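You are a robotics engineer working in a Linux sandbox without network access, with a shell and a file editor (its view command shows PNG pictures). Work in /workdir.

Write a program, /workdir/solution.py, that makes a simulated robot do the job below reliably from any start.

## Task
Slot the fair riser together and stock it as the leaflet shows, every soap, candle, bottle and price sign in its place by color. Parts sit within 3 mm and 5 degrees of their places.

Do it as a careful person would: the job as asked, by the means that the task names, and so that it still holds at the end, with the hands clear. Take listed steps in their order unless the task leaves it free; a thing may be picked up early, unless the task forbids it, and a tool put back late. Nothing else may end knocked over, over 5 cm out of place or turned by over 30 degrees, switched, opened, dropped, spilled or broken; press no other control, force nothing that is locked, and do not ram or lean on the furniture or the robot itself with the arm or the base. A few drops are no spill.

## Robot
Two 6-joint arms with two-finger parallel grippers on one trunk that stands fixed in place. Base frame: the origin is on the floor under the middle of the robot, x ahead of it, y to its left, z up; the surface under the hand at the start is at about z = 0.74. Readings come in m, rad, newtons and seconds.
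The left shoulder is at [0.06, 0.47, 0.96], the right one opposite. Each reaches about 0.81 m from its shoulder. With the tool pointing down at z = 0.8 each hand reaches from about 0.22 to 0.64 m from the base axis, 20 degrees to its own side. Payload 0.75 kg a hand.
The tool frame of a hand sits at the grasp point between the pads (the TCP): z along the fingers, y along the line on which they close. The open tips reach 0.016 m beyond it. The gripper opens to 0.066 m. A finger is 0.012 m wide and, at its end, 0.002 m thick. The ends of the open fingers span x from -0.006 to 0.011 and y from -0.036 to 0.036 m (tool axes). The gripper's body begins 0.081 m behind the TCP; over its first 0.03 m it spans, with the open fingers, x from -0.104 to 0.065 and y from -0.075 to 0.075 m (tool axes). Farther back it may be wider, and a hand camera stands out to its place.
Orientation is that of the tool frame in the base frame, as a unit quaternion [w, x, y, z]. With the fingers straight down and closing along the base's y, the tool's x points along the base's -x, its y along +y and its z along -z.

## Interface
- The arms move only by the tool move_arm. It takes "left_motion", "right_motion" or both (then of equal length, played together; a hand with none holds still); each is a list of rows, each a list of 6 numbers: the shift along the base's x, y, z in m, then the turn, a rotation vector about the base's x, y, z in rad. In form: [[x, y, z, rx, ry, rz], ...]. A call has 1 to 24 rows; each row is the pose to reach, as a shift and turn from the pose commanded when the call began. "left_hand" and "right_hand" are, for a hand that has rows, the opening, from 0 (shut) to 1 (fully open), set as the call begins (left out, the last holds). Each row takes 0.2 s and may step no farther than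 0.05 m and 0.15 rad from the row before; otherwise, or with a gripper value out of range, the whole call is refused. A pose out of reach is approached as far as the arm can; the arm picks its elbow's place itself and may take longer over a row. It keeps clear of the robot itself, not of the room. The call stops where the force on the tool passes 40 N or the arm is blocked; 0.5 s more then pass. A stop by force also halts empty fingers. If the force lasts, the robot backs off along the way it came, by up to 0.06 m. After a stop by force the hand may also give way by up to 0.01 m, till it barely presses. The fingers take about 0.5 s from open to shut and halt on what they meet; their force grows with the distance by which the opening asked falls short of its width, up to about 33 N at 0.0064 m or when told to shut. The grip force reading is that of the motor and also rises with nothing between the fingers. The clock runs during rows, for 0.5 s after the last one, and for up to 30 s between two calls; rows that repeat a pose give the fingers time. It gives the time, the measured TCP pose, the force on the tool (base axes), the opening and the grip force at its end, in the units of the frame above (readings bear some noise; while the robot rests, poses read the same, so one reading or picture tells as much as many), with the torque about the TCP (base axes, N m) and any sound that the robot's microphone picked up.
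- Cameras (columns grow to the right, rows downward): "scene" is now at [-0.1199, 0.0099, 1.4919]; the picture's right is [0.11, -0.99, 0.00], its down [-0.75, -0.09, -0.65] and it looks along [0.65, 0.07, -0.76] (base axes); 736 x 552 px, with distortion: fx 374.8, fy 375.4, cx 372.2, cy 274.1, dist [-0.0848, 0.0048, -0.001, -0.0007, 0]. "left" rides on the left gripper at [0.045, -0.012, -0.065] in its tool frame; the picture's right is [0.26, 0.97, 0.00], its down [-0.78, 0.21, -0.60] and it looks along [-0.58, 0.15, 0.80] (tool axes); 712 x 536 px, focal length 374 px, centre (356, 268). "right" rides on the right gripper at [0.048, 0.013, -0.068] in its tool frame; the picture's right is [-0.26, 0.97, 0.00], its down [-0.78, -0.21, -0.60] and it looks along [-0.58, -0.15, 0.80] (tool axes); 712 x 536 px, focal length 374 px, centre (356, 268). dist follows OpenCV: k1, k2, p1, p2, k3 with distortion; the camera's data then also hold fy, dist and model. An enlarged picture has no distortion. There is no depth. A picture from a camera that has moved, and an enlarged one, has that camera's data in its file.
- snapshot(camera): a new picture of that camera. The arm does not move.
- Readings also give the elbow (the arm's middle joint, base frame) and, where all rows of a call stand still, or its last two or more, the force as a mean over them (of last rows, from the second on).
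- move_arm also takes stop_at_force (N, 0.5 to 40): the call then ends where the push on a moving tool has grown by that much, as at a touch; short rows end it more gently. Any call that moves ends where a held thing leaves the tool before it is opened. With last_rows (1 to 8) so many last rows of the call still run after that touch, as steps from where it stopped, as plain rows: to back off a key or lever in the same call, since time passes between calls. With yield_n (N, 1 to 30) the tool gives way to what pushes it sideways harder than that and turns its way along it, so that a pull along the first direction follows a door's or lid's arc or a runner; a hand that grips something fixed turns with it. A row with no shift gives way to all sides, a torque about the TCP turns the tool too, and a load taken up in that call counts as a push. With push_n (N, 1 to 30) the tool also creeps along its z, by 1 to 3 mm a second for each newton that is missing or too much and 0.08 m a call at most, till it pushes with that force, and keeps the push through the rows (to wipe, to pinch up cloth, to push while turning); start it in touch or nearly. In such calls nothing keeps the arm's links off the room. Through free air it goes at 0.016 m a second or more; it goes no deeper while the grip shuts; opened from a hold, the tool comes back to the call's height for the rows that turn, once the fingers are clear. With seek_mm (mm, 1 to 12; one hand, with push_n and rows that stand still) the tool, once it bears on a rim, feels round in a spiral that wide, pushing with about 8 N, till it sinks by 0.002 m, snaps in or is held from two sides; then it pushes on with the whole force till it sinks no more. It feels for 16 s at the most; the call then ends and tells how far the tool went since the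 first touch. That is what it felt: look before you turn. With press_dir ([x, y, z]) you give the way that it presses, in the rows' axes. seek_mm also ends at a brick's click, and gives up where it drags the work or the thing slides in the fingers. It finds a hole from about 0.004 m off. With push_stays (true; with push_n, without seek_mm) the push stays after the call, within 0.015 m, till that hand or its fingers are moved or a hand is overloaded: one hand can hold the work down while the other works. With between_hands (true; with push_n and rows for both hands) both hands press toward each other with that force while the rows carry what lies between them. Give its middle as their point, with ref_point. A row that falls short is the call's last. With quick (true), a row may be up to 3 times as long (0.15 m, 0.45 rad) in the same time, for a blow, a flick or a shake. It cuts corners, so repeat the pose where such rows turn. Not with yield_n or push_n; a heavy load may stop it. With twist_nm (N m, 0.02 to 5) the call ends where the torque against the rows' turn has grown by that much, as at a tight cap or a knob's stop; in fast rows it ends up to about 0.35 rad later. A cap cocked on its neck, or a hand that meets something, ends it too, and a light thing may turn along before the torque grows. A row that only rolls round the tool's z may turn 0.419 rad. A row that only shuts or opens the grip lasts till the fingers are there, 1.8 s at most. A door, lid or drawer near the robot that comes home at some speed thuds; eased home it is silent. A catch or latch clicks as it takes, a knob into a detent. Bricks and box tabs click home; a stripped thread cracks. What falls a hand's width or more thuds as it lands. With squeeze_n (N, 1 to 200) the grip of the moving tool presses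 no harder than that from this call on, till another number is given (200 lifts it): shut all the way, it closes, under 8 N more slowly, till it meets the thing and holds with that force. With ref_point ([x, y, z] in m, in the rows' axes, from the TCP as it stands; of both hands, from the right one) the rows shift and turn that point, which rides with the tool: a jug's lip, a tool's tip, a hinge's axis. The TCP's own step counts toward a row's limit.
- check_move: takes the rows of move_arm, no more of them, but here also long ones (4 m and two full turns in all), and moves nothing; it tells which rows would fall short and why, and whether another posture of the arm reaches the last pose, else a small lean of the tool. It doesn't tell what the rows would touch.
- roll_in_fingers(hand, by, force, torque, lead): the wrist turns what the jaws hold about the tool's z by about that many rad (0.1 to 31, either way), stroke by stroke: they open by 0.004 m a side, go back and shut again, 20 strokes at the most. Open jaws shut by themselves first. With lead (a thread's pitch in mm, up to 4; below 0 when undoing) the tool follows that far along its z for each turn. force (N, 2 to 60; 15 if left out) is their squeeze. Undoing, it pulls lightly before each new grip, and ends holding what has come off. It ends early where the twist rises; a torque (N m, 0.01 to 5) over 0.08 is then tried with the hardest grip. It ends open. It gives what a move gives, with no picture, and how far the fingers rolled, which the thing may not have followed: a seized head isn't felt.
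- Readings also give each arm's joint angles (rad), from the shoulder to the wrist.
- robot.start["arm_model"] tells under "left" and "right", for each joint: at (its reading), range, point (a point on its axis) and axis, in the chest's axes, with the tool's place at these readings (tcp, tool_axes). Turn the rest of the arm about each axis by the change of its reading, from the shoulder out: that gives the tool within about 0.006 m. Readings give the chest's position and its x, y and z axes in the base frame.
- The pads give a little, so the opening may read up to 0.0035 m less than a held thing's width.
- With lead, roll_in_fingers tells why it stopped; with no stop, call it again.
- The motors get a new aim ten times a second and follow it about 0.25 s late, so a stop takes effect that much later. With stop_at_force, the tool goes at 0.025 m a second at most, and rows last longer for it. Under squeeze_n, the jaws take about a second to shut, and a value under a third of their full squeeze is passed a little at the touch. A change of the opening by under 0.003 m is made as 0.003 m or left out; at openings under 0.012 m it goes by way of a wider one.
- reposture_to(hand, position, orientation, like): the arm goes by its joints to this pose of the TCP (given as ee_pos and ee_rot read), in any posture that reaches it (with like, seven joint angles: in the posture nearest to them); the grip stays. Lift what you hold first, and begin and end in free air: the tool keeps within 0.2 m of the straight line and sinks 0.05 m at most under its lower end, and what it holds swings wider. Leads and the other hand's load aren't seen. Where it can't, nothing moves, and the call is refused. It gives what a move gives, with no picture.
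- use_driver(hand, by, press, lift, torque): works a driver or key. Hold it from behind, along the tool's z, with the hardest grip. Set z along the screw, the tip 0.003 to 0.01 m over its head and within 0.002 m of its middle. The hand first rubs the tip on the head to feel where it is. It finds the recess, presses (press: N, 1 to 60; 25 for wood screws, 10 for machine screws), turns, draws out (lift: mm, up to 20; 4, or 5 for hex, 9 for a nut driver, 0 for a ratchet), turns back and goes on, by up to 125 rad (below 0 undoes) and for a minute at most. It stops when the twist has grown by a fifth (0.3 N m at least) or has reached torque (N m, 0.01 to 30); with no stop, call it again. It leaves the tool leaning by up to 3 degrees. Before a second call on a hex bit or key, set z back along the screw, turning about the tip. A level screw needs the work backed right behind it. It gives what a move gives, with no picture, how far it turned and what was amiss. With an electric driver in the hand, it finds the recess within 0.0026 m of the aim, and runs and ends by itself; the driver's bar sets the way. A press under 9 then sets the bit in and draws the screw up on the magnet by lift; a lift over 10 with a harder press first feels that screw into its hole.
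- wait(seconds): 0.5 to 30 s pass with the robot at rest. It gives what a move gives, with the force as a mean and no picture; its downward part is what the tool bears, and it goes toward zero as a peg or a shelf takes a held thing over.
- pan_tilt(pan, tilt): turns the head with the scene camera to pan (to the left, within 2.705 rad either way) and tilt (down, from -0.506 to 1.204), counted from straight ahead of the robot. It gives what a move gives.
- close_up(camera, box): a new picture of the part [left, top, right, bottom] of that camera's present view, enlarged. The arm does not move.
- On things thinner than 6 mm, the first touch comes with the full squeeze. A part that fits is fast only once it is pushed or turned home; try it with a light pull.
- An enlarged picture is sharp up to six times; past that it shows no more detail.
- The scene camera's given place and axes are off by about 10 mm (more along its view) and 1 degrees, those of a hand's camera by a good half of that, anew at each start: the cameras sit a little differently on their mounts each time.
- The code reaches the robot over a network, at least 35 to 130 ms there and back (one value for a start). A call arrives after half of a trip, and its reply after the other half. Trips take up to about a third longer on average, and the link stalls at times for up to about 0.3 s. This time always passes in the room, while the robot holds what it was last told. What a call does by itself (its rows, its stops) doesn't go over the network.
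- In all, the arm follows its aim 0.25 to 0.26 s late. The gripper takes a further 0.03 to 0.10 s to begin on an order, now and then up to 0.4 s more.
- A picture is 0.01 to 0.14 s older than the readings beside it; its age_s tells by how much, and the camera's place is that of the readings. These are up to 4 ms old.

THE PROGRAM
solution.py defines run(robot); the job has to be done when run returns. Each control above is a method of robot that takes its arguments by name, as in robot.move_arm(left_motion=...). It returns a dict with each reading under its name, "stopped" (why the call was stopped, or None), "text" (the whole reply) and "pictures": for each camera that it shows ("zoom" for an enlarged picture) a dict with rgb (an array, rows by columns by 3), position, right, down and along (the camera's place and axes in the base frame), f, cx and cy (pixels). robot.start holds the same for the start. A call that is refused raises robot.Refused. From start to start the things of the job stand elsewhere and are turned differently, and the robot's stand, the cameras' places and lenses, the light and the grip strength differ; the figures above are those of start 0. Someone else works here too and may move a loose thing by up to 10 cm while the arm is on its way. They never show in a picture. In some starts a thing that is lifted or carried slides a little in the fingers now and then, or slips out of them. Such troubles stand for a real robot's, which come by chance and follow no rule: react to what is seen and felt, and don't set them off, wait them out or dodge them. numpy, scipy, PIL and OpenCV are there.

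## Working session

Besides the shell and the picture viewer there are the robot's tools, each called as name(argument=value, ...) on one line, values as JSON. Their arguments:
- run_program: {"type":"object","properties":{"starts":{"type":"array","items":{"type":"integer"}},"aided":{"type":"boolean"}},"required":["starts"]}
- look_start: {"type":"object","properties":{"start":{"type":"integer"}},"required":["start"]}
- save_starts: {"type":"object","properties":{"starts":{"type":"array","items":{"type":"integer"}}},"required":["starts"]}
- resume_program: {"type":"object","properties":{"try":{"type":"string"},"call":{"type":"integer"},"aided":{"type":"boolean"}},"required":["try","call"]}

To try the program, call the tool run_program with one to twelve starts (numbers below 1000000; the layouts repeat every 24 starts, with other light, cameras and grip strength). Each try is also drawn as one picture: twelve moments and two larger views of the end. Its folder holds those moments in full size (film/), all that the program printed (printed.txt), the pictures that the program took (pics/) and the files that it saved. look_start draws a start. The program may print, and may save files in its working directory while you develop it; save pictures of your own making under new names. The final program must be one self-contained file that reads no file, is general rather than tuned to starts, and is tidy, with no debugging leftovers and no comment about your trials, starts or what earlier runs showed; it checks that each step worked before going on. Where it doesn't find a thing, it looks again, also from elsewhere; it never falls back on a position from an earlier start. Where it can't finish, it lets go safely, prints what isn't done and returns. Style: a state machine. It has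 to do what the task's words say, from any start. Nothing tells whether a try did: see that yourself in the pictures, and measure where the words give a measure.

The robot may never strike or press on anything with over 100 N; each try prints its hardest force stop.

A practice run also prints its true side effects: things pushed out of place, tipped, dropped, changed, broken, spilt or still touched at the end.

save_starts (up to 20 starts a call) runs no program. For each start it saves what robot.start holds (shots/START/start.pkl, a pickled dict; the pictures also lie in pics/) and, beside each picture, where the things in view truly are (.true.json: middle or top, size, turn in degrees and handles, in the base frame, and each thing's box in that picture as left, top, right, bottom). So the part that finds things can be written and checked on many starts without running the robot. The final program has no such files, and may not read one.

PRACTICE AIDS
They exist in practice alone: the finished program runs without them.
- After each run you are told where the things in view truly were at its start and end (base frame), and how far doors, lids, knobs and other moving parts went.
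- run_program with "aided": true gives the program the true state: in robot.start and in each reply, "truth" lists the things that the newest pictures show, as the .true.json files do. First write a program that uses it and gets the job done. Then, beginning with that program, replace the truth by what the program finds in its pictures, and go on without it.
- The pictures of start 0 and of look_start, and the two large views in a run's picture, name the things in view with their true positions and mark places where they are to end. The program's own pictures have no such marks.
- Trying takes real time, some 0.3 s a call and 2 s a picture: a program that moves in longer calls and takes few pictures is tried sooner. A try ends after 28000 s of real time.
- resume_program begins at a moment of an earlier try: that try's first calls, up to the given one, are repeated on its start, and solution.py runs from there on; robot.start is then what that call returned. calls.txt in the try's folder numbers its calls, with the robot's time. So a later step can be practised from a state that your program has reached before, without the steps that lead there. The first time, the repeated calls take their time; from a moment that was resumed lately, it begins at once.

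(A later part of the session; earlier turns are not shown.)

```bash
cd /workdir/dev; wc -l src/*.py; grep -n "flattened" -r src | head -20; cat tmp.py | head -40
```

```text
    94 src/a_geometry.py
    76 src/b_kinematics.py
   249 src/c_shapes.py
   219 src/d_parts.py
   225 src/e_vision.py
   209 src/f_finder.py
   236 src/g_arm.py
   233 src/h_workplace.py
   417 src/i_planning.py
   435 src/j_job.py
  2393 total
src/i_planning.py:87:def flattened(p):
src/i_planning.py:187:        poses = np.tile(home @ place(*flattened(inverse(home) @ base.pose)), (len(grips), 1, 1))
src/i_planning.py:205:                if (abs(flattened(inverse(home) @ here)) < (12, 12, 2.7)).all():
src/i_planning.py:211:                    x, y, yaw = flattened(inverse(home) @ there)
from dv import *
from p4 import layout
import dv
for st in (7,22):
    job=layout(st); w=job.workplace
    for t in w.hindrances(w.base): print(t.name); t.pose=None
    pops=[]; hp=heapq.heappop
    class H: heappush=heapq.heappush; heappop=staticmethod(lambda q: (pops.append(hp(q)),pops[-1])[1])
    dv.heapq=H
    t0=time.time(); r=job.planner.choose_towing(); print(st,time.time()-t0,len(pops),r and (len(r[0]),r[1].side,r[2].tools[0][:3,3]))
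    if r: print(r[1].joints_for(backed(w.base.pose@r[2].tools[0],0.06)),r[1].joints_for(w.base.pose@r[2].tools[0]))
    best=min(pops,key=lambda p:p[0]-p[1] if p[0] else 999)
    print(' '.join('%s%d'%(flattened(inverse(w.bench.pose)@p).round(),i) for p,i in best[3]))
    dv.heapq=heapq
```

```bash
cd /workdir/dev; cat src/i_planning.py
```

```text
# ---------------------------------------------------------------- planning

PINCH_POINT = np.array([3, 0, 8]) * MM
STAND_OFF = 60 * MM
PICK_SPARE, RELEASE_SPARE = 14 * MM, 6 * MM
JOINT_LEVERS = np.array([0.5, 0.5, 0.35, 0.15, 0.2, 0.12])
AXLE, REGRIP_COST = 140 * MM, 8
RANDOM = np.random.default_rng(0)


def backed(tools, distance):
    """Tool poses drawn back along the fingers."""
    return tools @ pose(-UP * distance)


def poses_from(positions, rotations):
    result = np.tile(np.eye(4), (len(positions), 1, 1))
    result[:, :3, 3], result[:, :3, :3] = positions, rotations
    return result


def crowding(gaps, least, scale):
    """A cost that grows as gaps get narrow and is infinite under the least."""
    return np.where(gaps > least, 3 * np.exp((least - gaps).clip(max=0) / scale), np.inf)


def cheapest(options):
    """The option whose first item, its cost, is least; None if there is none at a finite cost."""
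    return min((option for option in options if np.isfinite(option[0])), key=lambda option: option[0], default=None)


def lever_cost(shape, tool):
    """A cost for the thing's weight turning it between the pads."""
    lever = np.linalg.norm(np.cross(apply(tool, PINCH_POINT) - shape.centre, tool[:3, 1]))
    return lever / 0.1 + (lever / 0.07) ** 3


class Holds:
    """Ways to hold a thing: tool poses in its frame, the widths between the fingers, and costs."""

    def __init__(self, tools, widths, costs):
        self.tools, self.widths, self.costs = np.array(tools), np.array(widths), np.array(costs)

    def __len__(self):
        return len(self.costs)

    def __iter__(self):
        return (self[[i]] for i in range(len(self)))

    def __getitem__(self, index):
        return Holds(self.tools[index], self.widths[index], self.costs[index])

    def plus(self, costs):
        return Holds(self.tools, self.widths, self.costs + costs)

    def all_round(self, shape):
        """The same holds for each of the shape's symmetries."""
        count = len(shape.symmetries)
        return Holds((shape.symmetries[:, None] @ self.tools).reshape(-1, 4, 4),
                     np.tile(self.widths, count), np.tile(self.costs, count))

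    def best(self, count, shuffle=0.0):
        order = np.argsort(self.costs + shuffle * RANDOM.random(len(self)))
        return self[order[:min(count, np.isfinite(self.costs).sum())]]

    def openings(self, spare):
        return np.minimum(self.widths + spare, FULL_OPENING)


@cache
def holds_of(shape, side):
    """All holds in which the hand itself keeps clear of the shape."""
    rows = []
    for (point, axis, width, cost), sign, angle in itertools.product(shape.pinches, (-1, 1), range(0, 360, 15)):
        tool = frame(point, turn(axis * angle * DEG) @ np.roll(axis, 1), sign * axis) @ pose(-PINCH_POINT)
        rows.append((tool, width, cost + lever_cost(shape, tool)))
    holds, alone = Holds(*zip(*rows)), [Body("thing", shape, np.eye(4))]
    gaps = [clearance(*hand_points(side, backed(holds.tools, back), holds.openings(PICK_SPARE) + 0.01), alone)
            for back in np.linspace(0, STAND_OFF, 4)]
    pads = np.array([apply(tool, [PINCH_POINT, PINCH_POINT + 5 * MM * UP]) for tool in holds.tools])
    astray = np.where(clearance(pads, 0, alone) < 1.1 * MM, 0, np.inf)
    return holds.plus(crowding(np.min(gaps, 0), 4 * MM, 2 * MM) + astray).best(len(holds))


def flattened(p):
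    """A pose's x and y in millimetres and its yaw in degrees."""
    return np.array([p[0, 3] / MM, p[1, 3] / MM, np.arctan2(p[1, 0], p[0, 0]) / DEG])


def trailer_moves(hitch):
    """The small moves, in its own frame, that the base makes when it is led by a point."""
    line = unit(hitch * (1, 1, 0))
    return [move for sign in (-1, 1) for move in (pose(sign * 12 * MM * line), twist(np.r_[0, 0, 0, sign * 5 * DEG * UP], -AXLE * line))]


@cache
def wall_holds(shape):
    """The holds that reach into the shape's hollows; they serve to move it, not to seat it."""
    return [Holds([frame(point, -UP, sign * axis) @ pose(-PINCH_POINT)], [width], [1 + abs(point[0]) / 0.04])
            for point, axis, width in shape.walls for sign in (-1, 1)]


class Planner:
    """Chooses holds, meeting places for the two hands, viewpoints and paths."""

    def __init__(self, workplace):
        self.workplace, self.rig = workplace, workplace.rig

    def fixtures(self, thing):
        return self.workplace.known(but=thing) + [self.workplace.bench, self.workplace.room]

    def stroke_costs(self, arm, tools, openings, shifts, bodies):
        """The costs of working at tool poses: coming and going along the fingers, and making the shifts."""
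        costs = np.zeros(len(tools))
        for back, shift in [(b, 0 * UP) for b in np.linspace(0, STAND_OFF, 4)] + [(0, s) for s in shifts]:
            live = np.nonzero(np.isfinite(costs))[0]
            q = arm.joints_for(pose(shift) @ backed(tools[live], back))
            cost = strain(q)
            within = np.isfinite(cost)
            cost[within] += crowding(arm.gaps(q[within], openings[live][within], bodies, enough=0.012), MM, 2.5 * MM)
            costs[live] = np.maximum(costs[live], cost)
        return costs

    def pick_costs(self, arm, thing, holds):
        return self.stroke_costs(arm, thing.pose @ holds.tools, holds.openings(PICK_SPARE),
                                 [UP * lift_of(thing) * share for share in (0.5, 1)], self.fixtures(thing))

    def seat_costs(self, arm, thing, holds):
        """The cost of seating the thing from each hold, for each of its symmetries."""
        every = holds.all_round(thing.shape)
        costs = self.stroke_costs(arm, pose(UP * thing.drop) @ self.workplace.seat_of(thing) @ every.tools, every.openings(RELEASE_SPARE),
                                  [UP * (thing.depth + 5 * MM - thing.drop), self.entry_of(thing) - UP * thing.drop], self.fixtures(thing))
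        return costs.reshape(-1, len(holds))

    def entry_of(self, thing):
        """The shift from the thing's seat to where it is first brought."""
        return UP * (thing.depth + 25 * MM) - self.workplace.base.pose[:3, 0] * 12 * MM

    def seating_holds(self, thing):
        """For each arm, all holds with the cost of seating the thing from them."""
        holds = {arm: holds_of(thing.shape, arm.side) for arm in self.rig.arms}
        return {arm: each.plus(self.seat_costs(arm, thing, each).min(0)).all_round(thing.shape) for arm, each in holds.items()}

    def pick_holds(self, arm, thing):
        holds = holds_of(thing.shape, arm.side).all_round(thing.shape)
        return holds.plus(self.pick_costs(arm, thing, holds))

    def choose_pick(self, thing, seating):
        """The cost, arm and hold to pick the thing up with, so that it needs the least passing on."""
        picks, options = {}, []
        for arm in self.rig.arms:
            picks[arm] = self.pick_holds(arm, thing)
            direct = picks[arm].plus(seating[arm].costs).best(1)
            options += [(direct.costs[0], arm, direct)] if direct else []
        for least, tries, transfer in self.transfers(thing):
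            if any(option[0] < least for option in options):
                break
            for arm in picks:
                onward = ((hold, transfer(thing, arm, hold, seating)) for hold in picks[arm].best(tries, shuffle=2))
                options += [(hold.costs[0] + found[0], arm, hold)
                            for hold, found in itertools.islice((pair for pair in onward if pair[1]), 2)]
        return cheapest(options)

    def choose_clearing(self, thing, reserved):
        """The cost, arm and hold to pick the thing up with and put it out of the reserved room."""
        options = []
        for arm in self.rig.arms:
            walls = [hold.plus(self.pick_costs(arm, thing, hold)) for hold in wall_holds(thing.shape)]
            options += [(hold.costs[0] + self.places_to_leave(thing, arm, hold, reserved)[1].min(initial=np.inf), arm, hold)
                        for hold in [*self.pick_holds(arm, thing).best(6, shuffle=2), *walls] if np.isfinite(hold.costs[0])]
        return cheapest(options)

    def choose_towing(self, present=()):
        """The first leg of a way for the base to the middle of the tray: the base's poses, an arm and a hold.

        Pinched at a wall, the base follows like a trailer: it can be drawn or pushed in line, or swung
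        about an axle beyond its middle. Changing the hold, from the present one if any, costs extra.
        """
        base, home = self.workplace.base, self.workplace.bench.pose @ place(-5, 5)
        bodies, probes = self.fixtures(base), base.shape.probes
        rim = probes[(probes[:, 2] > 13 * MM) & (abs(probes[:, :2]) > (0.125, 0.15)).any(1)] - 3 * MM * UP
        grips = list(itertools.product(self.rig.arms, wall_holds(base.shape)))
        tools = np.array([hold.tools[0] for _, hold in grips])
        moves = np.array([trailer_moves(apply(tool, PINCH_POINT)) for tool in tools])
        poses = np.tile(home @ place(*flattened(inverse(home) @ base.pose)), (len(grips), 1, 1))
        least = min(10 * MM, clearance(apply(poses[0], rim)[None], 0, bodies)[0] - MM)
        queue = [(0, REGRIP_COST * ((arm, hold) != present), i, ((poses[i], i),)) for i, (arm, hold) in enumerate(grips)]
        visited, order = set(), itertools.count(len(grips))
        for _ in range(400):
            batch = [heapq.heappop(queue) for _ in range(min(len(queue), 100))]
            if not batch:
                return None
            poses, held = (np.array(column) for column in zip(*(way[-1] for *_, way in batch)))
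            gaps = clearance(rim @ poses[:, :3, :3].swapaxes(1, 2) + poses[:, None, :3, 3], 0, bodies + [DECK])
            extra = np.where(gaps > least, 0.0, np.inf)
            for arm in self.rig.arms:
                mine = np.isfinite(extra) & [grips[i][0] is arm for i in held]
                extra[mine] = self.stroke_costs(arm, poses[mine] @ tools[held[mine]], np.full(mine.sum(), 25 * MM), [], bodies)
            for (_, cost, _, way), more in sorted(zip(batch, extra), key=lambda pair: pair[0][1]):
                here, i = way[-1]
                if more > 3.5:
                    continue
                if (abs(flattened(inverse(home) @ here)) < (12, 12, 2.7)).all():
                    first = way[0][1]
                    return [each for each, _ in itertools.takewhile(lambda step: step[1] == first, way)], *grips[first]
                onward = [(here @ move, i, 1) for move in moves[i]]
                onward += [(here, j, REGRIP_COST) for j in range(len(grips)) if len(way) > 1 and way[-2][1] == i]
                for there, j, price in onward:
                    x, y, yaw = flattened(inverse(home) @ there)
                    cell = (x // 9, y // 9, yaw // 4, j)
                    if cell not in visited and abs(x) < 150:
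                        visited.add(cell)
                        total = cost + price + more / 4
                        heapq.heappush(queue, (total + np.hypot(x, y) / 10 + abs(yaw) / 2, total, next(order), (*way, (there, j))))
        return None

    def transfers(self, thing):
        """The ways to change the hold on a thing, best first: their least cost, and how many holds to try."""
        ways = [(6, 24, self.choose_handover), (12, 8, partial(self.choose_handover, handovers=2))]
        return [(6, 6, self.choose_set_down)] * thing.shape.stands_alone + ways

    def free_places(self, thing, arm, held, rest, reserved=()):
        """Poses on free and level ground, turned about the vertical from the rest, and the costs of setting the thing there."""
        shape, bench, bodies = thing.shape, self.workplace.bench, self.fixtures(thing)
        centres = apply(bench.pose, RANDOM.uniform((-0.19, -0.42, 0), (0.12, 0.42, 0), (12000, 3)))
        square = RANDOM.integers(0, 4, len(centres)) * np.pi / 2
        turns = bench.pose[:3, :3] @ about(2, square + RANDOM.uniform(-1, 1, len(centres)) ** 3 * np.pi / 4) @ rest
        shelves = [other.pose for other in self.workplace.known(but=thing)
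                   if shape.bears_things and reserved and other.shape.bears_things and not other.seated and other.pose[2, 2] > 0.999]
        poses = np.concatenate([np.reshape(shelves, (-1, 4, 4)), poses_from(centres - turns @ shape.centre, turns)])
        boxes = shape.box @ poses[:, :3, :3].swapaxes(1, 2) + poses[:, None, :3, 3]
        levels = Ground(bench, self.workplace.known(but=thing)).height(boxes + 0.25 * (boxes.mean(1, keepdims=True) - boxes))
        poses[:, 2, 3] += levels[:, 0] - boxes[..., 2].min(1)
        usable = (np.ptp(levels, axis=1) < MM) & ((abs(levels[:, 0] - TRAY_TOP) < MM) | (np.arange(len(poses)) < len(shelves)))
        usable &= strain(arm.joints_for(poses @ held.tools)) < 2
        poses, levels = poses[usable][:1200], levels[usable][:1200, :1]
        points = shape.probes @ poses[:, :3, :3].swapaxes(1, 2) + poses[:, None, :3, 3]
        points[..., 2] = points[..., 2].clip(levels + 19 * MM)
        room = clearance(points, 0, [body for body in [*bodies, *reserved] if body is not bench], 0.05)
        free = np.nonzero((room > 15 * MM) & (clearance(points, 0, [bench]) > 15 * MM))[0][:150]
        poses, costs = poses[free], (0.05 - room[free]) / 0.03 + (levels[free, 0] - TRAY_TOP) / 0.008
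        costs += self.stroke_costs(arm, poses @ held.tools, held.openings(PICK_SPARE).repeat(len(poses)), [UP * 0.03], bodies)
        costs += 10 * shape.radius * joint_distances(arm.joints_for(poses @ held.tools), arm.joints_for(thing.pose @ held.tools))[:, 0]
        return poses[np.isfinite(costs)], costs[np.isfinite(costs)]

    def places_to_leave(self, thing, arm, held, reserved):
        """Free places for the thing on the side that is now lowest, or failing that on another."""
        for rest in sorted(RESTS, key=lambda rest: -rest[2] @ thing.pose[2, :3]):
            poses, costs = self.free_places(thing, arm, held, rest, reserved)
            if len(poses) or arm.load is not thing:
                break
        return poses, costs

    def choose_set_down(self, thing, arm, held, seating):
        """The cost, no hold, and a free place at which to set the thing down so that a hand can seat it."""
        upright = thing.shape.symmetries[np.argmax(thing.shape.symmetries[:, 2, 2] * held.tools[0, 2, 2] < 0)]
        poses, costs = self.free_places(thing, arm, held, upright[:3, :3])
        poses, costs, bodies = poses[costs < 5], costs[costs < 5], self.fixtures(thing)
        onward = np.full(len(poses), np.inf)
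        for taker, takes in seating.items():
            takes = takes.best(60, shuffle=1.5)
            tools = poses[:, None] @ takes.tools
            rough = strain(taker.joints_for(tools)) + takes.costs + costs[:, None] + RANDOM.random(tools.shape[:2])
            which, take = np.unravel_index(np.argsort(rough, None)[:500], rough.shape)
            picking = self.stroke_costs(taker, tools[which, take], takes.openings(PICK_SPARE)[take], [UP * 0.03], bodies)
            np.minimum.at(onward, which, picking + takes.costs[take])
        costs += onward
        return (3 + costs.min(), None, poses[costs.argmin()]) if np.isfinite(costs).any() else None

    def choose_handover(self, thing, giver, held, seating, handovers=1):
        """The cost, the other hand's hold and the thing's pose for the first of so many handovers."""
        taker = self.rig.other(giver)
        takes = seating[taker] if handovers == 1 else holds_of(thing.shape, taker.side).all_round(thing.shape)
        takes = takes.best(300, shuffle=3)
        hand = hand_bodies(giver.side, held.tools[0], held.openings(RELEASE_SPARE)[0])
        for back, away in [(b, 0) for b in np.linspace(0, STAND_OFF, 4)] + [(0, 0.02), (0, 0.04)]:
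            tools = pose(held.tools[0, :3, 2] * away) @ backed(takes.tools, back)
            gaps = clearance(*hand_points(taker.side, tools, takes.openings(PICK_SPARE)), hand, 0.04)
            takes = takes.plus(crowding(gaps, 5 * MM, 8 * MM) / 3).best(300)
        takes = takes.plus(1 + takes.tools[:, :3, 2] @ held.tools[0, :3, 2]).best(4, shuffle=handovers - 0.7)
        for take in takes:
            rest = self.choose_handover(thing, taker, take, seating, handovers - 1) if handovers > 1 else (0,)
            meeting = rest and self.choose_meeting(thing, giver, held, take)
            if meeting:
                return 2 + take.costs[0] + rest[0] + meeting[0], take, meeting[1]
        return None

    def choose_meeting(self, thing, giver, held, take):
        """A pose of the thing, low over the table, at which both arms can hold it: cost and pose."""
        taker, shape = self.rig.other(giver), thing.shape
        front = self.workplace.bench.pose[0, 3] - 0.15
        centres = RANDOM.uniform((front, -0.12, 0.86), (front + 0.12, 0.12, 1.12), (2500, 3))
        turns = Rotation.random(len(centres), random_state=RANDOM)
        for round_ in range(3):
            poses = poses_from(centres - turns.apply(shape.centre), turns.as_matrix())
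            q = [arm.joints_for(poses @ backed(hold.tools, back))
                 for arm, hold in ((giver, held), (taker, take)) for back in (0, STAND_OFF)]
            costs = sum(map(strain, q)) / 2 + 4 * (centres[:, 2] - 0.86)
            costs += 0.15 * abs(q[0] - giver.q).sum(1) * (giver.load is not None)
            for hold in (held, take):
                tools = poses @ hold.tools
                costs += 15 * abs((np.cross(centres - tools[:, :3, 3], UP) * tools[:, :3, 1]).sum(1))
            order = np.argsort(costs)[:min(40, np.isfinite(costs).sum())]
            if not len(order):
                return None
            if round_ < 2:
                parents = np.repeat(order[:20], 25)
                turns = Rotation.from_rotvec(RANDOM.normal(0, 0.2, (len(parents), 3))) * turns[parents]
                centres = centres[parents] + RANDOM.normal(0, 0.02, (len(parents), 3)) * (0.3, 1, 1)
        bodies = self.fixtures(thing)
        gaps = [arm.gaps(joints[order], FULL_OPENING, bodies) for arm, joints in zip((giver, giver, taker, taker), q)]
        gaps.append(clearance(shape.probes @ poses[order, :3, :3].swapaxes(1, 2) + poses[order, None, :3, 3], 0, bodies, 0.03))
        for i in order[np.min(gaps, 0) > 0.025][:5]:
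            carried = [Body(thing.name, shape, poses[i])]
            if all(arm.gaps(mine[[i]], 0, other.bodies(theirs[i])[3:], enough=0.04)[0] > 0.03
                   and clearance(apply(poses[i], shape.probes)[None], 0, arm.bodies(mine[i])[3:])[0] > 0.015
                   for arm, mine, other, theirs in ((giver, q[0], taker, q[2]), (taker, q[2], giver, q[0]))):
                return costs[i], poses[i]
        return None

    def choose_viewpoint(self, arm, points, distance, cost_of=lambda directions: 0):
        """A posture from which the arm's camera sees the points well."""
        bodies, target = self.workplace.obstacles(arm), points.mean(0)
        turns = Rotation.random(5000, random_state=RANDOM).as_matrix()
        turns = turns[turns[:, 2, 2] < 0]
        directions = turns @ unit([0, -0.25, 1])
        eyes = target - directions * distance * RANDOM.uniform(0.9, 1.4, (len(turns), 1))
        q = arm.joints_for(poses_from(eyes, turns) @ inverse(arm.mount))
        costs = strain(q) + cost_of(directions) + np.linalg.norm(eyes - target, axis=1) / distance
        costs += np.linalg.norm((q - arm.q) * JOINT_LEVERS, axis=1)
        order = np.argsort(costs)[:min(150, np.isfinite(costs).sum())]
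        order = order[arm.gaps(q[order], FULL_OPENING, bodies, enough=0.05) > 0.04][:30]
        if not len(order):
            return None
        unseen = [hidden(eyes[i], points, bodies).mean() + hidden(self.rig.head[:3, 3], points, arm.bodies(q[i])).mean() / 2
                  for i in order]
        return q[order[np.argmin(costs[order] + 6 * np.array(unseen))]]

    def choose_display(self, arm):
        """A posture near the present one in which the head sees the load, well clear of everything."""
        thing, bodies = arm.load, self.workplace.obstacles(arm, but=arm.load)
        turns = Rotation.from_rotvec(RANDOM.normal(0, 0.3, (300, 3))).as_matrix() @ arm.pose[:3, :3]
        q = arm.joints_for(poses_from(arm.pose[:3, 3] + RANDOM.uniform((-0.1, -0.1, 0), 0.08, (300, 3)), turns))
        q = q[np.isfinite(strain(q))]
        costs = strain(q) - 100 * arm.gaps(q, arm.opening, bodies, thing, 0.05)
        unseen = [hidden(self.rig.head[:3, 3], apply(arm.tool_at(each) @ arm.grip, thing.shape.probes), arm.bodies(each)).mean()
                  for each in q]
        return q[np.argmin(costs + 4 * np.array(unseen))] if len(q) else arm.q

    def roadmap_nodes(self, arm, ends, count):
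        """Postures from which a path may be made: above and behind both ends, and scattered in between."""
        tools = arm.tool_at(ends)
        ladders = [pose([-back, 0, up]) @ tools for up in (0.02, 0.05, 0.1, 0.2) for back in (0, 0.04, 0.1)]
        ladders += [pose(UP * up) @ backed(tools, back) for up in (0, 0.04) for back in (0.03, 0.07)]
        shares = (RANDOM.uniform(-0.1, 1.1, (count, 1)) + RANDOM.normal(0, 0.2, (count, 6))).clip(0, 1)
        shifts = RANDOM.uniform((-0.15, -0.08, 0), (0.05, 0.08, 0.3), (count, 3)) * RANDOM.random((count, 1)) ** 0.5
        scattered = poses_from(shifts, np.eye(3)) @ arm.tool_at(ends[0] + shares * (ends[1] - ends[0]))
        nodes = arm.joints_for(np.concatenate(ladders + [scattered]))
        nodes[-count // 2:] += RANDOM.normal(0, 0.04, (-(-count // 2), 6)) / JOINT_LEVERS
        return nodes[np.isfinite(strain(nodes))]

    def find_path(self, arm, goal):
        """Postures that lead the arm and its load to the goal, as clear of everything as may be."""
        bodies, ends = self.workplace.obstacles(arm, but=arm.load), np.array([arm.q, goal])
        end_gaps = arm.gaps(ends, arm.opening, bodies, arm.load)

        def free(q):
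            wanted = (end_gaps - 2 * MM + widening * joint_distances(q, ends)).min(1).clip(max=margin)
            return arm.gaps(q, arm.opening, bodies, arm.load) > wanted

        def joined(a, b):
            return free(np.linspace(a, b, int(joint_distances(a[None], b[None])[0, 0] / 0.012) + 3)[1:-1]).all()

        for margin, widening, count in ((0.025, 0.2, 250), (0.02, 0.08, 600), (0.01, 0.04, 900), (0.004, 0, 1500)):
            if joined(*ends):
                return ends[1:]
            nodes = self.roadmap_nodes(arm, ends, count)
            route = lazy_route(np.vstack([ends, nodes[free(nodes)]]), joined)
            if route is not None:
                path, i = [], 0
                while i < len(route) - 1:
                    i = next(j for j in range(len(route) - 1, i, -1) if j == i + 1 or joined(route[i], route[j]))
                    path += [route[i]] * 2
                return np.array(path[:-1])
        raise Setback(f"no free path for the {arm.side} arm")


def joint_distances(a, b):
    return cdist(a * JOINT_LEVERS, b * JOINT_LEVERS)


def lazy_route(nodes, joined):
    """The shortest route from the first node to the second, testing only the links that it would use."""
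    lengths = joint_distances(nodes, nodes)
    rank = lengths.argsort(1).argsort(1)
    near = rank <= np.where(np.arange(len(nodes)) < 2, 30, 10)[:, None]
    lengths, checked = (lengths + 0.01) * (near | near.T), set()
    for _ in range(150):
        before = shortest_path(lengths, "D", indices=1, return_predecessors=True)[1]
        if before[0] < 0:
            return None
        route = [0]
        while route[-1] != 1:
            route.append(before[route[-1]])
        for i, j in zip(route, route[1:]):
            if (i, j) not in checked and not joined(nodes[i], nodes[j]):
                lengths[i, j] = lengths[j, i] = 0
            checked.add((i, j))
        if lengths[route[:-1], route[1:]].all():
            return nodes[route]
    return None


def lift_of(thing):
    return (45 if thing.slots or thing.seated else 30) * MM
```

```bash
cd /workdir/dev; cat src/j_job.py
```

```text
# ---------------------------------------------------------------- the job

MOST_SETBACKS, MOST_MISSES, MOST_STROKES = 14, 8, 20
HOVER = 3 * MM
SEARCH_SPOTS = [(x, y) for x in (-140, 40, 170) for y in (-420, -210, 0, 210, 420)]


def misfit(thing, goal):
    """How far the thing's feet lie sideways from where the goal would put them."""
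    feet = thing.shape.feet
    return abs((apply(thing.pose, feet) - apply(goal, feet))[:, :2]).max()


def doubt_about(thing, pivot, axes, covariance):
    """The covariance about the thing's centre of a motion that is given about a pivot and in other axes."""
    lever = np.eye(6)
    lever[:3, 3:] = np.cross(thing.centre - pivot, np.eye(3))
    change = lever @ np.kron(np.eye(2), axes)
    return change @ covariance @ change.T


def grip_doubt(arm, shift, tilt):
    """The doubt about a held thing, which can slide and turn between the pads but hardly otherwise."""
    return doubt_about(arm.load, apply(arm.pose, PINCH_POINT), arm.pose[:3, :3], doubt((shift, 0.5, shift), (1.2, tilt, 1.2)))


def round_about(point, reach):
    return point + corners(-1, 1, -1, 1, -0.5, 0.5) * reach


class Job:
    """The state machine: each state does one step, checks it, and returns the next state."""

    def __init__(self, robot):
        self.rig = Rig(robot)
        self.workplace = Workplace(self.rig)
        self.planner = Planner(self.workplace)
        self.due = self.thing = self.arm = self.hold = self.seating = self.goal = None
        self.setbacks, self.misses, self.clearing = Counter(), 0, False

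    def run(self, state):
        while state:
            try:
                state = self.enter(state)
            except Setback as setback:
                print(f"{state.__name__}: {setback}")
                self.setbacks[self.due] += 1
                state = self.recover if self.setbacks[self.due] < MOST_SETBACKS + 4 else self.report

    def enter(self, state):
        return state()

    # ---- moves and looks that the states share

    def travel(self, arm, q):
        if abs(q - arm.q).max() > 0.04:
            arm.follow(self.planner.find_path(arm, q))

    def park(self, arm):
        q = solve_joints(arm.side, PARKED[arm.side])
        self.travel(arm, q)
        if arm.adrift:
            arm.jump(q)

    def let_go(self, arm):
        """Opens the fingers a little and draws them back."""
        arm.hold(None)
        arm.set_opening(arm.opening + RELEASE_SPARE + 2 * MM)
        self.draw_back(arm, STAND_OFF)

    def draw_back(self, arm, distance):
        for share in (1, 0.7, 0.4):
            if arm.reaches(backed(arm.pose, distance * share)):
                return arm.glide(backed(arm.pose, distance * share), rest=0, learning=0)

    def lift(self, arm, height):
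        arm.glide(shifted(arm.pose, UP * height), rest=0, learning=0)

    def look_from(self, arm, points, distance):
        """Takes the arm's camera to where it sees the points; None if it can't get there."""
        q = self.planner.choose_viewpoint(arm, points, distance)
        if q is None:
            return None
        self.park(self.rig.other(arm))
        self.travel(arm, q)
        if arm.opening < FULL_OPENING - 3 * MM:
            arm.set_opening(FULL_OPENING)
        return self.rig.view(arm=arm)

    def look_at_seat(self):
        """Finds how the thing lies to its seat, by both cameras or else by the head's; tells whether it was seen."""
        thing, workplace = self.thing, self.workplace
        points = np.vstack([round_about(point, 0.025) for point in (*thing.box, *apply(workplace.seat_of(thing), thing.shape.box))])
        views = [self.rig.view(points), self.rig.view(arm=self.arm)]
        loose = [thing] + [bearer for bearer in workplace.bearers(thing) if bearer is not workplace.base]
        return bool(workplace.observe(views, loose) or workplace.observe(views[:1], loose, NEAR_TRIES[:2]))

    def measure_load(self):
        if not self.look_at_seat():
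            raise Setback(f"the {self.thing.name} is not seen in the hand")

    def expect_jolt(self):
        """Widens the doubt about the arm, the base and what holds the thing, which a touch may have shifted."""
        base = self.workplace.base
        self.arm.flaw_doubt += 0.002 * FLAW_DOUBT
        base.doubt = base.doubt + doubt((1.2, 1.2, 0), (0, 0, 0.3))
        for bearer in self.workplace.bearers(self.thing):
            if bearer is not base:
                sway = doubt((0.4, 0.4, 0.1), (0.7 if bearer in self.workplace.sides else 0.1, 0.1, 0.15))
                bearer.doubt = doubt_about(bearer, bearer.pose[:3, 3], bearer.pose[:3, :3], sway)

    # ---- states: finding out what is to be done

    def survey(self):
        for arm in self.rig.arms:
            arm.jump(solve_joints(arm.side, PARKED[arm.side]))
        self.rig.turn_head(0.1, 0.88)
        view = self.workplace.panorama()
        self.workplace.find_bench(view)
        self.workplace.seek(view, self.workplace.things)
        return self.calibrate

    def calibrate(self):
        """Each hand looks over its half of the table, which shows its arm's flaws and what the head can't see."""
        workplace = self.workplace
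        for arm, spots in zip(self.rig.arms, (((-150, 60), (0, 330)), ((0, -190), (30, -400)))):
            for spot in (None, *spots):
                if spot:
                    view = self.look_from(arm, round_about((workplace.bench.pose @ place(*spot, 25))[:3, 3], 0.05), 0.27)
                else:
                    view = self.rig.view(arm=arm)
                if view and workplace.observe([view]):
                    workplace.seek(view, [thing for thing in workplace.things if thing.mark < SURE_MARK])
                    if workplace.base.pose is not None:
                        workplace.read_lettering(view)
        workplace.base.seated = workplace.is_home(workplace.base)
        return self.review

    def review(self):
        """With the hands clear, checks that everything is where it was left."""
        for arm in self.rig.arms:
            self.park(arm)
        view = self.workplace.panorama()
        self.workplace.observe([view])
        self.workplace.seek(view, self.workplace.things)
        return self.choose

    def choose(self):
        waiting = [thing for thing in self.workplace.things if not thing.seated]
        if not waiting:
            return None
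        thing = self.due = self.thing = min(waiting, key=lambda t: (t.step, self.setbacks[t] // 2))
        if self.setbacks[thing] >= MOST_SETBACKS:
            return self.report
        unsure = thing.mark < SURE_MARK or self.setbacks[thing] or self.workplace.is_home(thing, 20 * MM, 20 * DEG)
        return self.locate if unsure else self.plan

    def locate(self):
        """Looks for the thing with a hand's camera: where it was last seen, then all over the table."""
        thing, workplace = self.thing, self.workplace
        spots = [(workplace.bench.pose @ place(*spot, 20))[:3, 3] for spot in SEARCH_SPOTS]
        last_place = thing.last_place if thing.pose is None else thing.centre
        if last_place is not None:
            spots = [last_place] + sorted(spots, key=lambda spot: np.linalg.norm(spot - last_place))
        thing.mark = min(thing.mark, FAIR_MARK)
        for spot in spots:
            arms = sorted(self.rig.arms, key=lambda arm: np.linalg.norm(spot - SHOULDER[arm.side]))
            view = next(filter(None, (self.look_from(arm, round_about(spot, 0.04), 0.2 + thing.shape.radius / 2) for arm in arms)), None)
            if view:
                workplace.observe([view])
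                workplace.seek(view, [thing], enough=1)
                if thing.mark > (FAIR_MARK + SURE_MARK) / 2 and workplace.observe([view], [thing], NEAR_TRIES):
                    break
        if thing.mark < FAIR_MARK:
            raise Setback(f"the {thing.name} is not found")
        thing.seated = workplace.is_home(thing)
        return self.review if thing.seated else self.plan

    # ---- states: taking the thing

    def plan(self):
        """Chooses an arm and a hold for the thing that is due; if it is hemmed in, for clearing it or a neighbour."""
        thing, planner, workplace = self.due, self.planner, self.workplace
        hindrances, pick = workplace.hindrances(thing), None
        if not hindrances and thing is workplace.base:
            pick = planner.choose_towing()
        elif not hindrances:
            self.seating = planner.seating_holds(thing)
            pick = planner.choose_pick(thing, self.seating) or planner.choose_pick(thing, self.seating)
        self.clearing = not pick
        if self.clearing:
            self.setbacks[thing] += 1
            for thing in hindrances or [thing, *workplace.neighbours([thing], 30 * MM)]:
                if pick := thing.shape.stands_alone and planner.choose_clearing(thing, workplace.room_for(self.due, 15 * MM)):
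                    break
            else:
                raise Setback(f"no way to take the {self.due.name}")
        self.thing, (_, self.arm, self.hold) = thing, pick
        self.park(self.rig.other(self.arm))
        return self.approach

    def approach(self):
        """Brings the hand before the thing and then close to it, and checks at both places where the thing is."""
        arm, thing, hold = self.arm, self.thing, self.hold.tools[0]
        self.travel(arm, arm.joints_for(backed(thing.pose @ hold, STAND_OFF)))
        arm.set_opening(self.hold.openings(RELEASE_SPARE if thing is self.workplace.base else PICK_SPARE)[0])
        if self.lies_as_expected():
            arm.glide(backed(thing.pose @ hold, STAND_OFF - 8 * MM), rest=0)
            arm.glide(backed(thing.pose @ hold, 24 * MM))
            if self.lies_as_expected():
                return self.grasp
            self.draw_back(arm, STAND_OFF / 2)
        if thing.pose is None:
            raise Setback(f"the {thing.name} is not where it was")
        return self.approach if self.rig.other(arm).load else self.plan

    def lies_as_expected(self):
        """Looks at the thing from the hand; if the fit is in doubt, searches the picture for it."""
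        thing, workplace = self.thing, self.workplace
        view, expected = self.rig.view(arm=self.arm), thing.pose
        if self.rig.other(self.arm).load:
            if not workplace.observe([view], [thing]):
                raise Setback(f"the {thing.name} is not seen in the other hand")
        else:
            thing.doubt = thing.doubt + doubt((1.5, 1.5, 0.3), (0.2, 0.2, 1))
            if workplace.observe([view], [thing]) < GOOD_FIT:
                thing.mark = min(thing.mark, FAIR_MARK)
                workplace.seek(view, [thing], enough=1)
                if thing.pose is None or not workplace.observe([view], [thing], NEAR_TRIES[:2]):
                    thing.lose()
                    return False
        return (np.array(apart(thing.shape, expected, thing.pose)) < (8 * MM, 10 * DEG)).all()

    def grasp(self):
        arm, thing, giver = self.arm, self.thing, self.rig.other(self.arm)
        arm.glide(thing.pose @ self.hold.tools[0], step=10 * MM)
        arm.set_opening(0)
        if not -4 * MM < arm.opening - self.hold.widths[0] < 2.5 * MM:
            raise Setback(f"the fingers have missed the {thing.name}")
        self.misses = 0
        if thing is self.workplace.base:
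            return self.tow
        grip = inverse(arm.pose) @ thing.pose
        pinch = apply(grip @ self.hold.tools[0], PINCH_POINT)
        squaring = pose(pinch * (1, 0, 1), align((grip @ self.hold.tools[0])[:3, 1], LEFT)) @ pose(-pinch)
        thing.pose, arm.width = arm.pose @ squaring @ grip, arm.opening
        arm.hold(thing)
        thing.doubt = grip_doubt(arm, 2, 2.5)
        if giver.load:
            self.let_go(giver)
            self.park(giver)
        else:
            self.lift(arm, lift_of(thing))
        return self.put_away if self.clearing else self.route

    def tow(self):
        """Leads the base a stroke along its way and looks where it has got to; lets go where the hold no longer serves."""
        arm, base, hold = self.arm, self.thing, self.hold.tools[0]
        way, *grip = self.planner.choose_towing((arm, self.hold)) or [[]]
        self.misses += 1
        if len(way) < 2 or grip != [arm, self.hold] or self.misses > MOST_STROKES:
            arm.glide(base.pose @ hold, learning=0)
            self.let_go(arm)
            self.setbacks[base] += 0.5
            base.seated = self.workplace.is_home(base)
            return self.review
        goal = way[:4][-1]
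        stroke = difference(base.pose @ hold, goal @ hold)
        lead = np.r_[4 * MM * unit(stroke[:3]), 0, 0, stroke[5].clip(-7 * DEG, 7 * DEG)]
        arm.glide(twist(lead, (goal @ hold)[:3, 3]) @ goal @ hold, step=8 * MM, learning=0)
        base.pose = shifted(goal, (arm.pose - goal @ hold)[:3, 3] * (1, 1, 0))
        base.doubt = doubt_about(base, arm.pose[:3, 3], np.eye(3), doubt((2, 2, 0.3), (0.1, 0.1, 2)))
        if not self.workplace.observe([self.rig.view(round_about(base.centre, 0.2))], [base]):
            raise Setback("the base is not where it was led")
        return self.tow

    def route(self):
        """Takes the thing to its seat if this hold suits that, else to where it can be taken anew."""
        arm, thing = self.arm, self.thing
        held = Holds([inverse(arm.grip)], [arm.width], [0])
        costs = self.planner.seat_costs(arm, thing, held)[:, 0] + lever_cost(thing.shape, held.tools[0])
        best = (costs.min(), None, None)
        for least, _, transfer in self.planner.transfers(thing) * 3:
            if best[0] > least + 3:
                best = min(best, transfer(thing, arm, held, self.seating) or best, key=lambda option: option[0])
        if not np.isfinite(best[0]):
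            raise Setback(f"no way to pass the {thing.name} on")
        _, self.hold, self.goal = best
        if self.goal is not None:
            return self.hand_over if self.hold else self.set_down
        thing.pose = thing.pose @ inverse(thing.shape.symmetries[costs.argmin()])
        arm.hold(thing)
        return self.bring

    def hand_over(self):
        self.travel(self.arm, self.arm.joints_for(self.goal @ inverse(self.arm.grip)))
        self.arm = self.rig.other(self.arm)
        return self.approach

    def set_down(self):
        arm, thing, tool = self.arm, self.thing, self.goal @ inverse(self.arm.grip)
        self.travel(arm, arm.joints_for(shifted(tool, UP * 0.03)))
        arm.glide(shifted(tool, UP * 0.01))
        arm.nudge(UP * (tool[2, 3] - arm.pose[2, 3] - 2 * MM))
        self.let_go(arm)
        thing.pose, thing.doubt = self.goal, doubt((2.5, 2.5, 0.5), (0.4, 0.4, 3))
        return self.review if self.clearing else self.plan

    # ---- states: seating the thing

    def bring(self):
        arm, thing = self.arm, self.thing
        entry = shifted(self.workplace.seat_of(thing), self.planner.entry_of(thing))
        self.travel(arm, arm.joints_for(entry @ inverse(arm.grip)))
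        thing.doubt = grip_doubt(arm, 2.5, 3)
        self.expect_jolt()
        self.measure_load()
        return self.align

    def align(self):
        """Holds the thing just over its seat till the cameras show it in line."""
        arm, thing, workplace = self.arm, self.thing, self.workplace
        for bearer in workplace.bearers(thing):
            bearer.seated = bearer is workplace.base or workplace.is_home(bearer, 4 * MM, 2.5 * DEG)
        if not workplace.is_ready_for(thing):
            return self.put_away
        rise = UP * (thing.depth + HOVER) + RANDOM.normal(0, min(self.misses // 2, 3) * 0.3 * MM, 3) * (1, 1, 0)
        for look in range(3):
            goal = shifted(workplace.seat_of(thing), rise)
            for attempt in range(7):
                if look and misfit(thing, goal) < (0.45 + 0.05 * attempt) * MM:
                    break
                arm.settle(goal @ inverse(arm.grip), 0.35 if look or attempt else 0.8)
                if not look and attempt:
                    break
            if look and not attempt:
                break
            if look < 2:
                thing.doubt = thing.doubt + grip_doubt(arm, 0.5, 0.5) / 10
                self.measure_load()
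        return self.insert

    def insert(self):
        arm, thing, workplace = self.arm, self.thing, self.workplace
        floor, top = workplace.seat_of(thing)[2, 3] + thing.drop, thing.pose[2, 3]
        heights, step = np.linspace(top, floor - 2 * MM, int((top - floor + 2 * MM) / 0.014) + 2, retstep=True)
        for height in heights[1:]:
            arm.nudge(UP * step)
            if thing.pose[2, 3] > height + 5 * MM:
                break
        thing.doubt = grip_doubt(arm, 1.5, 2)
        self.expect_jolt()
        self.measure_load()
        feet = apply(thing.pose, thing.shape.feet) - apply(workplace.seat_of(thing), thing.shape.feet) - UP * thing.drop
        if abs(feet).max() < 3 * MM:
            return self.release
        self.lift(arm, workplace.seat_of(thing)[2, 3] + thing.depth + 12 * MM - thing.pose[2, 3])
        self.misses += 1
        if self.misses >= MOST_MISSES:
            raise Setback(f"the {thing.name} does not go in")
        thing.doubt = grip_doubt(arm, 1, 1.5)
        self.expect_jolt()
        self.measure_load()
        return self.align

    def release(self):
        thing, workplace = self.thing, self.workplace
        self.let_go(self.arm)
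        thing.pose, thing.doubt = workplace.seat_of(thing), SEATED_DOUBT
        self.expect_jolt()
        thing.seated = self.look_at_seat() and workplace.is_home(thing)
        if not thing.seated:
            raise Setback(f"the {thing.name} has not stayed in its place")
        return self.review

    # ---- states: when something has gone wrong

    def recover(self):
        """Sorts out what the hands hold, takes them clear, and starts the step afresh."""
        for arm in self.rig.arms:
            if arm.has_lost_load():
                arm.load.lose()
                arm.hold(None)
            arm.width = arm.opening
        holder = next((arm for arm in self.rig.arms if arm.load), None)
        for arm in self.rig.arms:
            cramped = arm.gaps(arm.q[None], arm.opening, self.workplace.obstacles(arm, but=arm.load), arm.load)[0] < 8 * MM
            if arm is not holder:
                if cramped or arm.load or arm.opening < SHUT:
                    self.let_go(arm)
                if holder:
                    self.park(arm)
        if not holder:
            return self.review if self.due else self.survey
        self.arm, self.misses = holder, 0
        if holder.gaps(holder.q[None], holder.opening, self.workplace.obstacles(holder, but=holder.load), holder.load)[0] < 8 * MM:
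            self.lift(holder, self.thing.depth + 15 * MM)
        if holder.adrift:
            holder.jump(holder.q)
        return self.inspect

    def inspect(self):
        """Finds anew how the thing sits in the fingers, where it may have slid or swung."""
        arm, thing, count = self.arm, self.thing, self.setbacks[self.due]
        if count >= MOST_SETBACKS or count % 4 == 0 and thing.shape.stands_alone:
            return self.put_away
        views = [self.rig.view(round_about(arm.pose[:3, 3], 0.05 + 1.5 * thing.shape.radius)), self.rig.view(arm=arm)]
        pinch = apply(arm.pose, PINCH_POINT)
        guesses = [twist(np.r_[-UP * drop * MM, arm.pose[:3, 1] * angle * DEG], pinch) @ thing.pose
                   for angle in (0, -15, 15, -30, 30, -45, 45, -65, 65, -90, 90) for drop in (0, 14)]
        thing.doubt = grip_doubt(arm, 2.5, 3)
        if not self.workplace.observe(views, [thing], guesses=guesses):
            self.travel(arm, self.planner.choose_display(arm))
            raise Setback(f"the {thing.name} is not seen in the hand")
        return self.put_away if self.clearing else self.route

    def put_away(self):
        """Puts the held thing on the table, to take it afresh or to leave it."""
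        arm, thing = self.arm, self.thing
        reserved = self.workplace.room_for(self.due, 15 * MM) if self.clearing else []
        poses, costs = self.planner.places_to_leave(thing, arm, Holds([inverse(arm.grip)], [arm.width], [0]), reserved)
        if not len(poses):
            raise Setback(f"no room to put the {thing.name} down")
        self.goal, self.clearing = poses[costs.argmin()], True
        return self.set_down

    def report(self):
        print("Not done:", ", ".join(thing.name for thing in self.workplace.things if not thing.seated))


def run(robot):
    job = Job(robot)
    job.run(job.survey)
```

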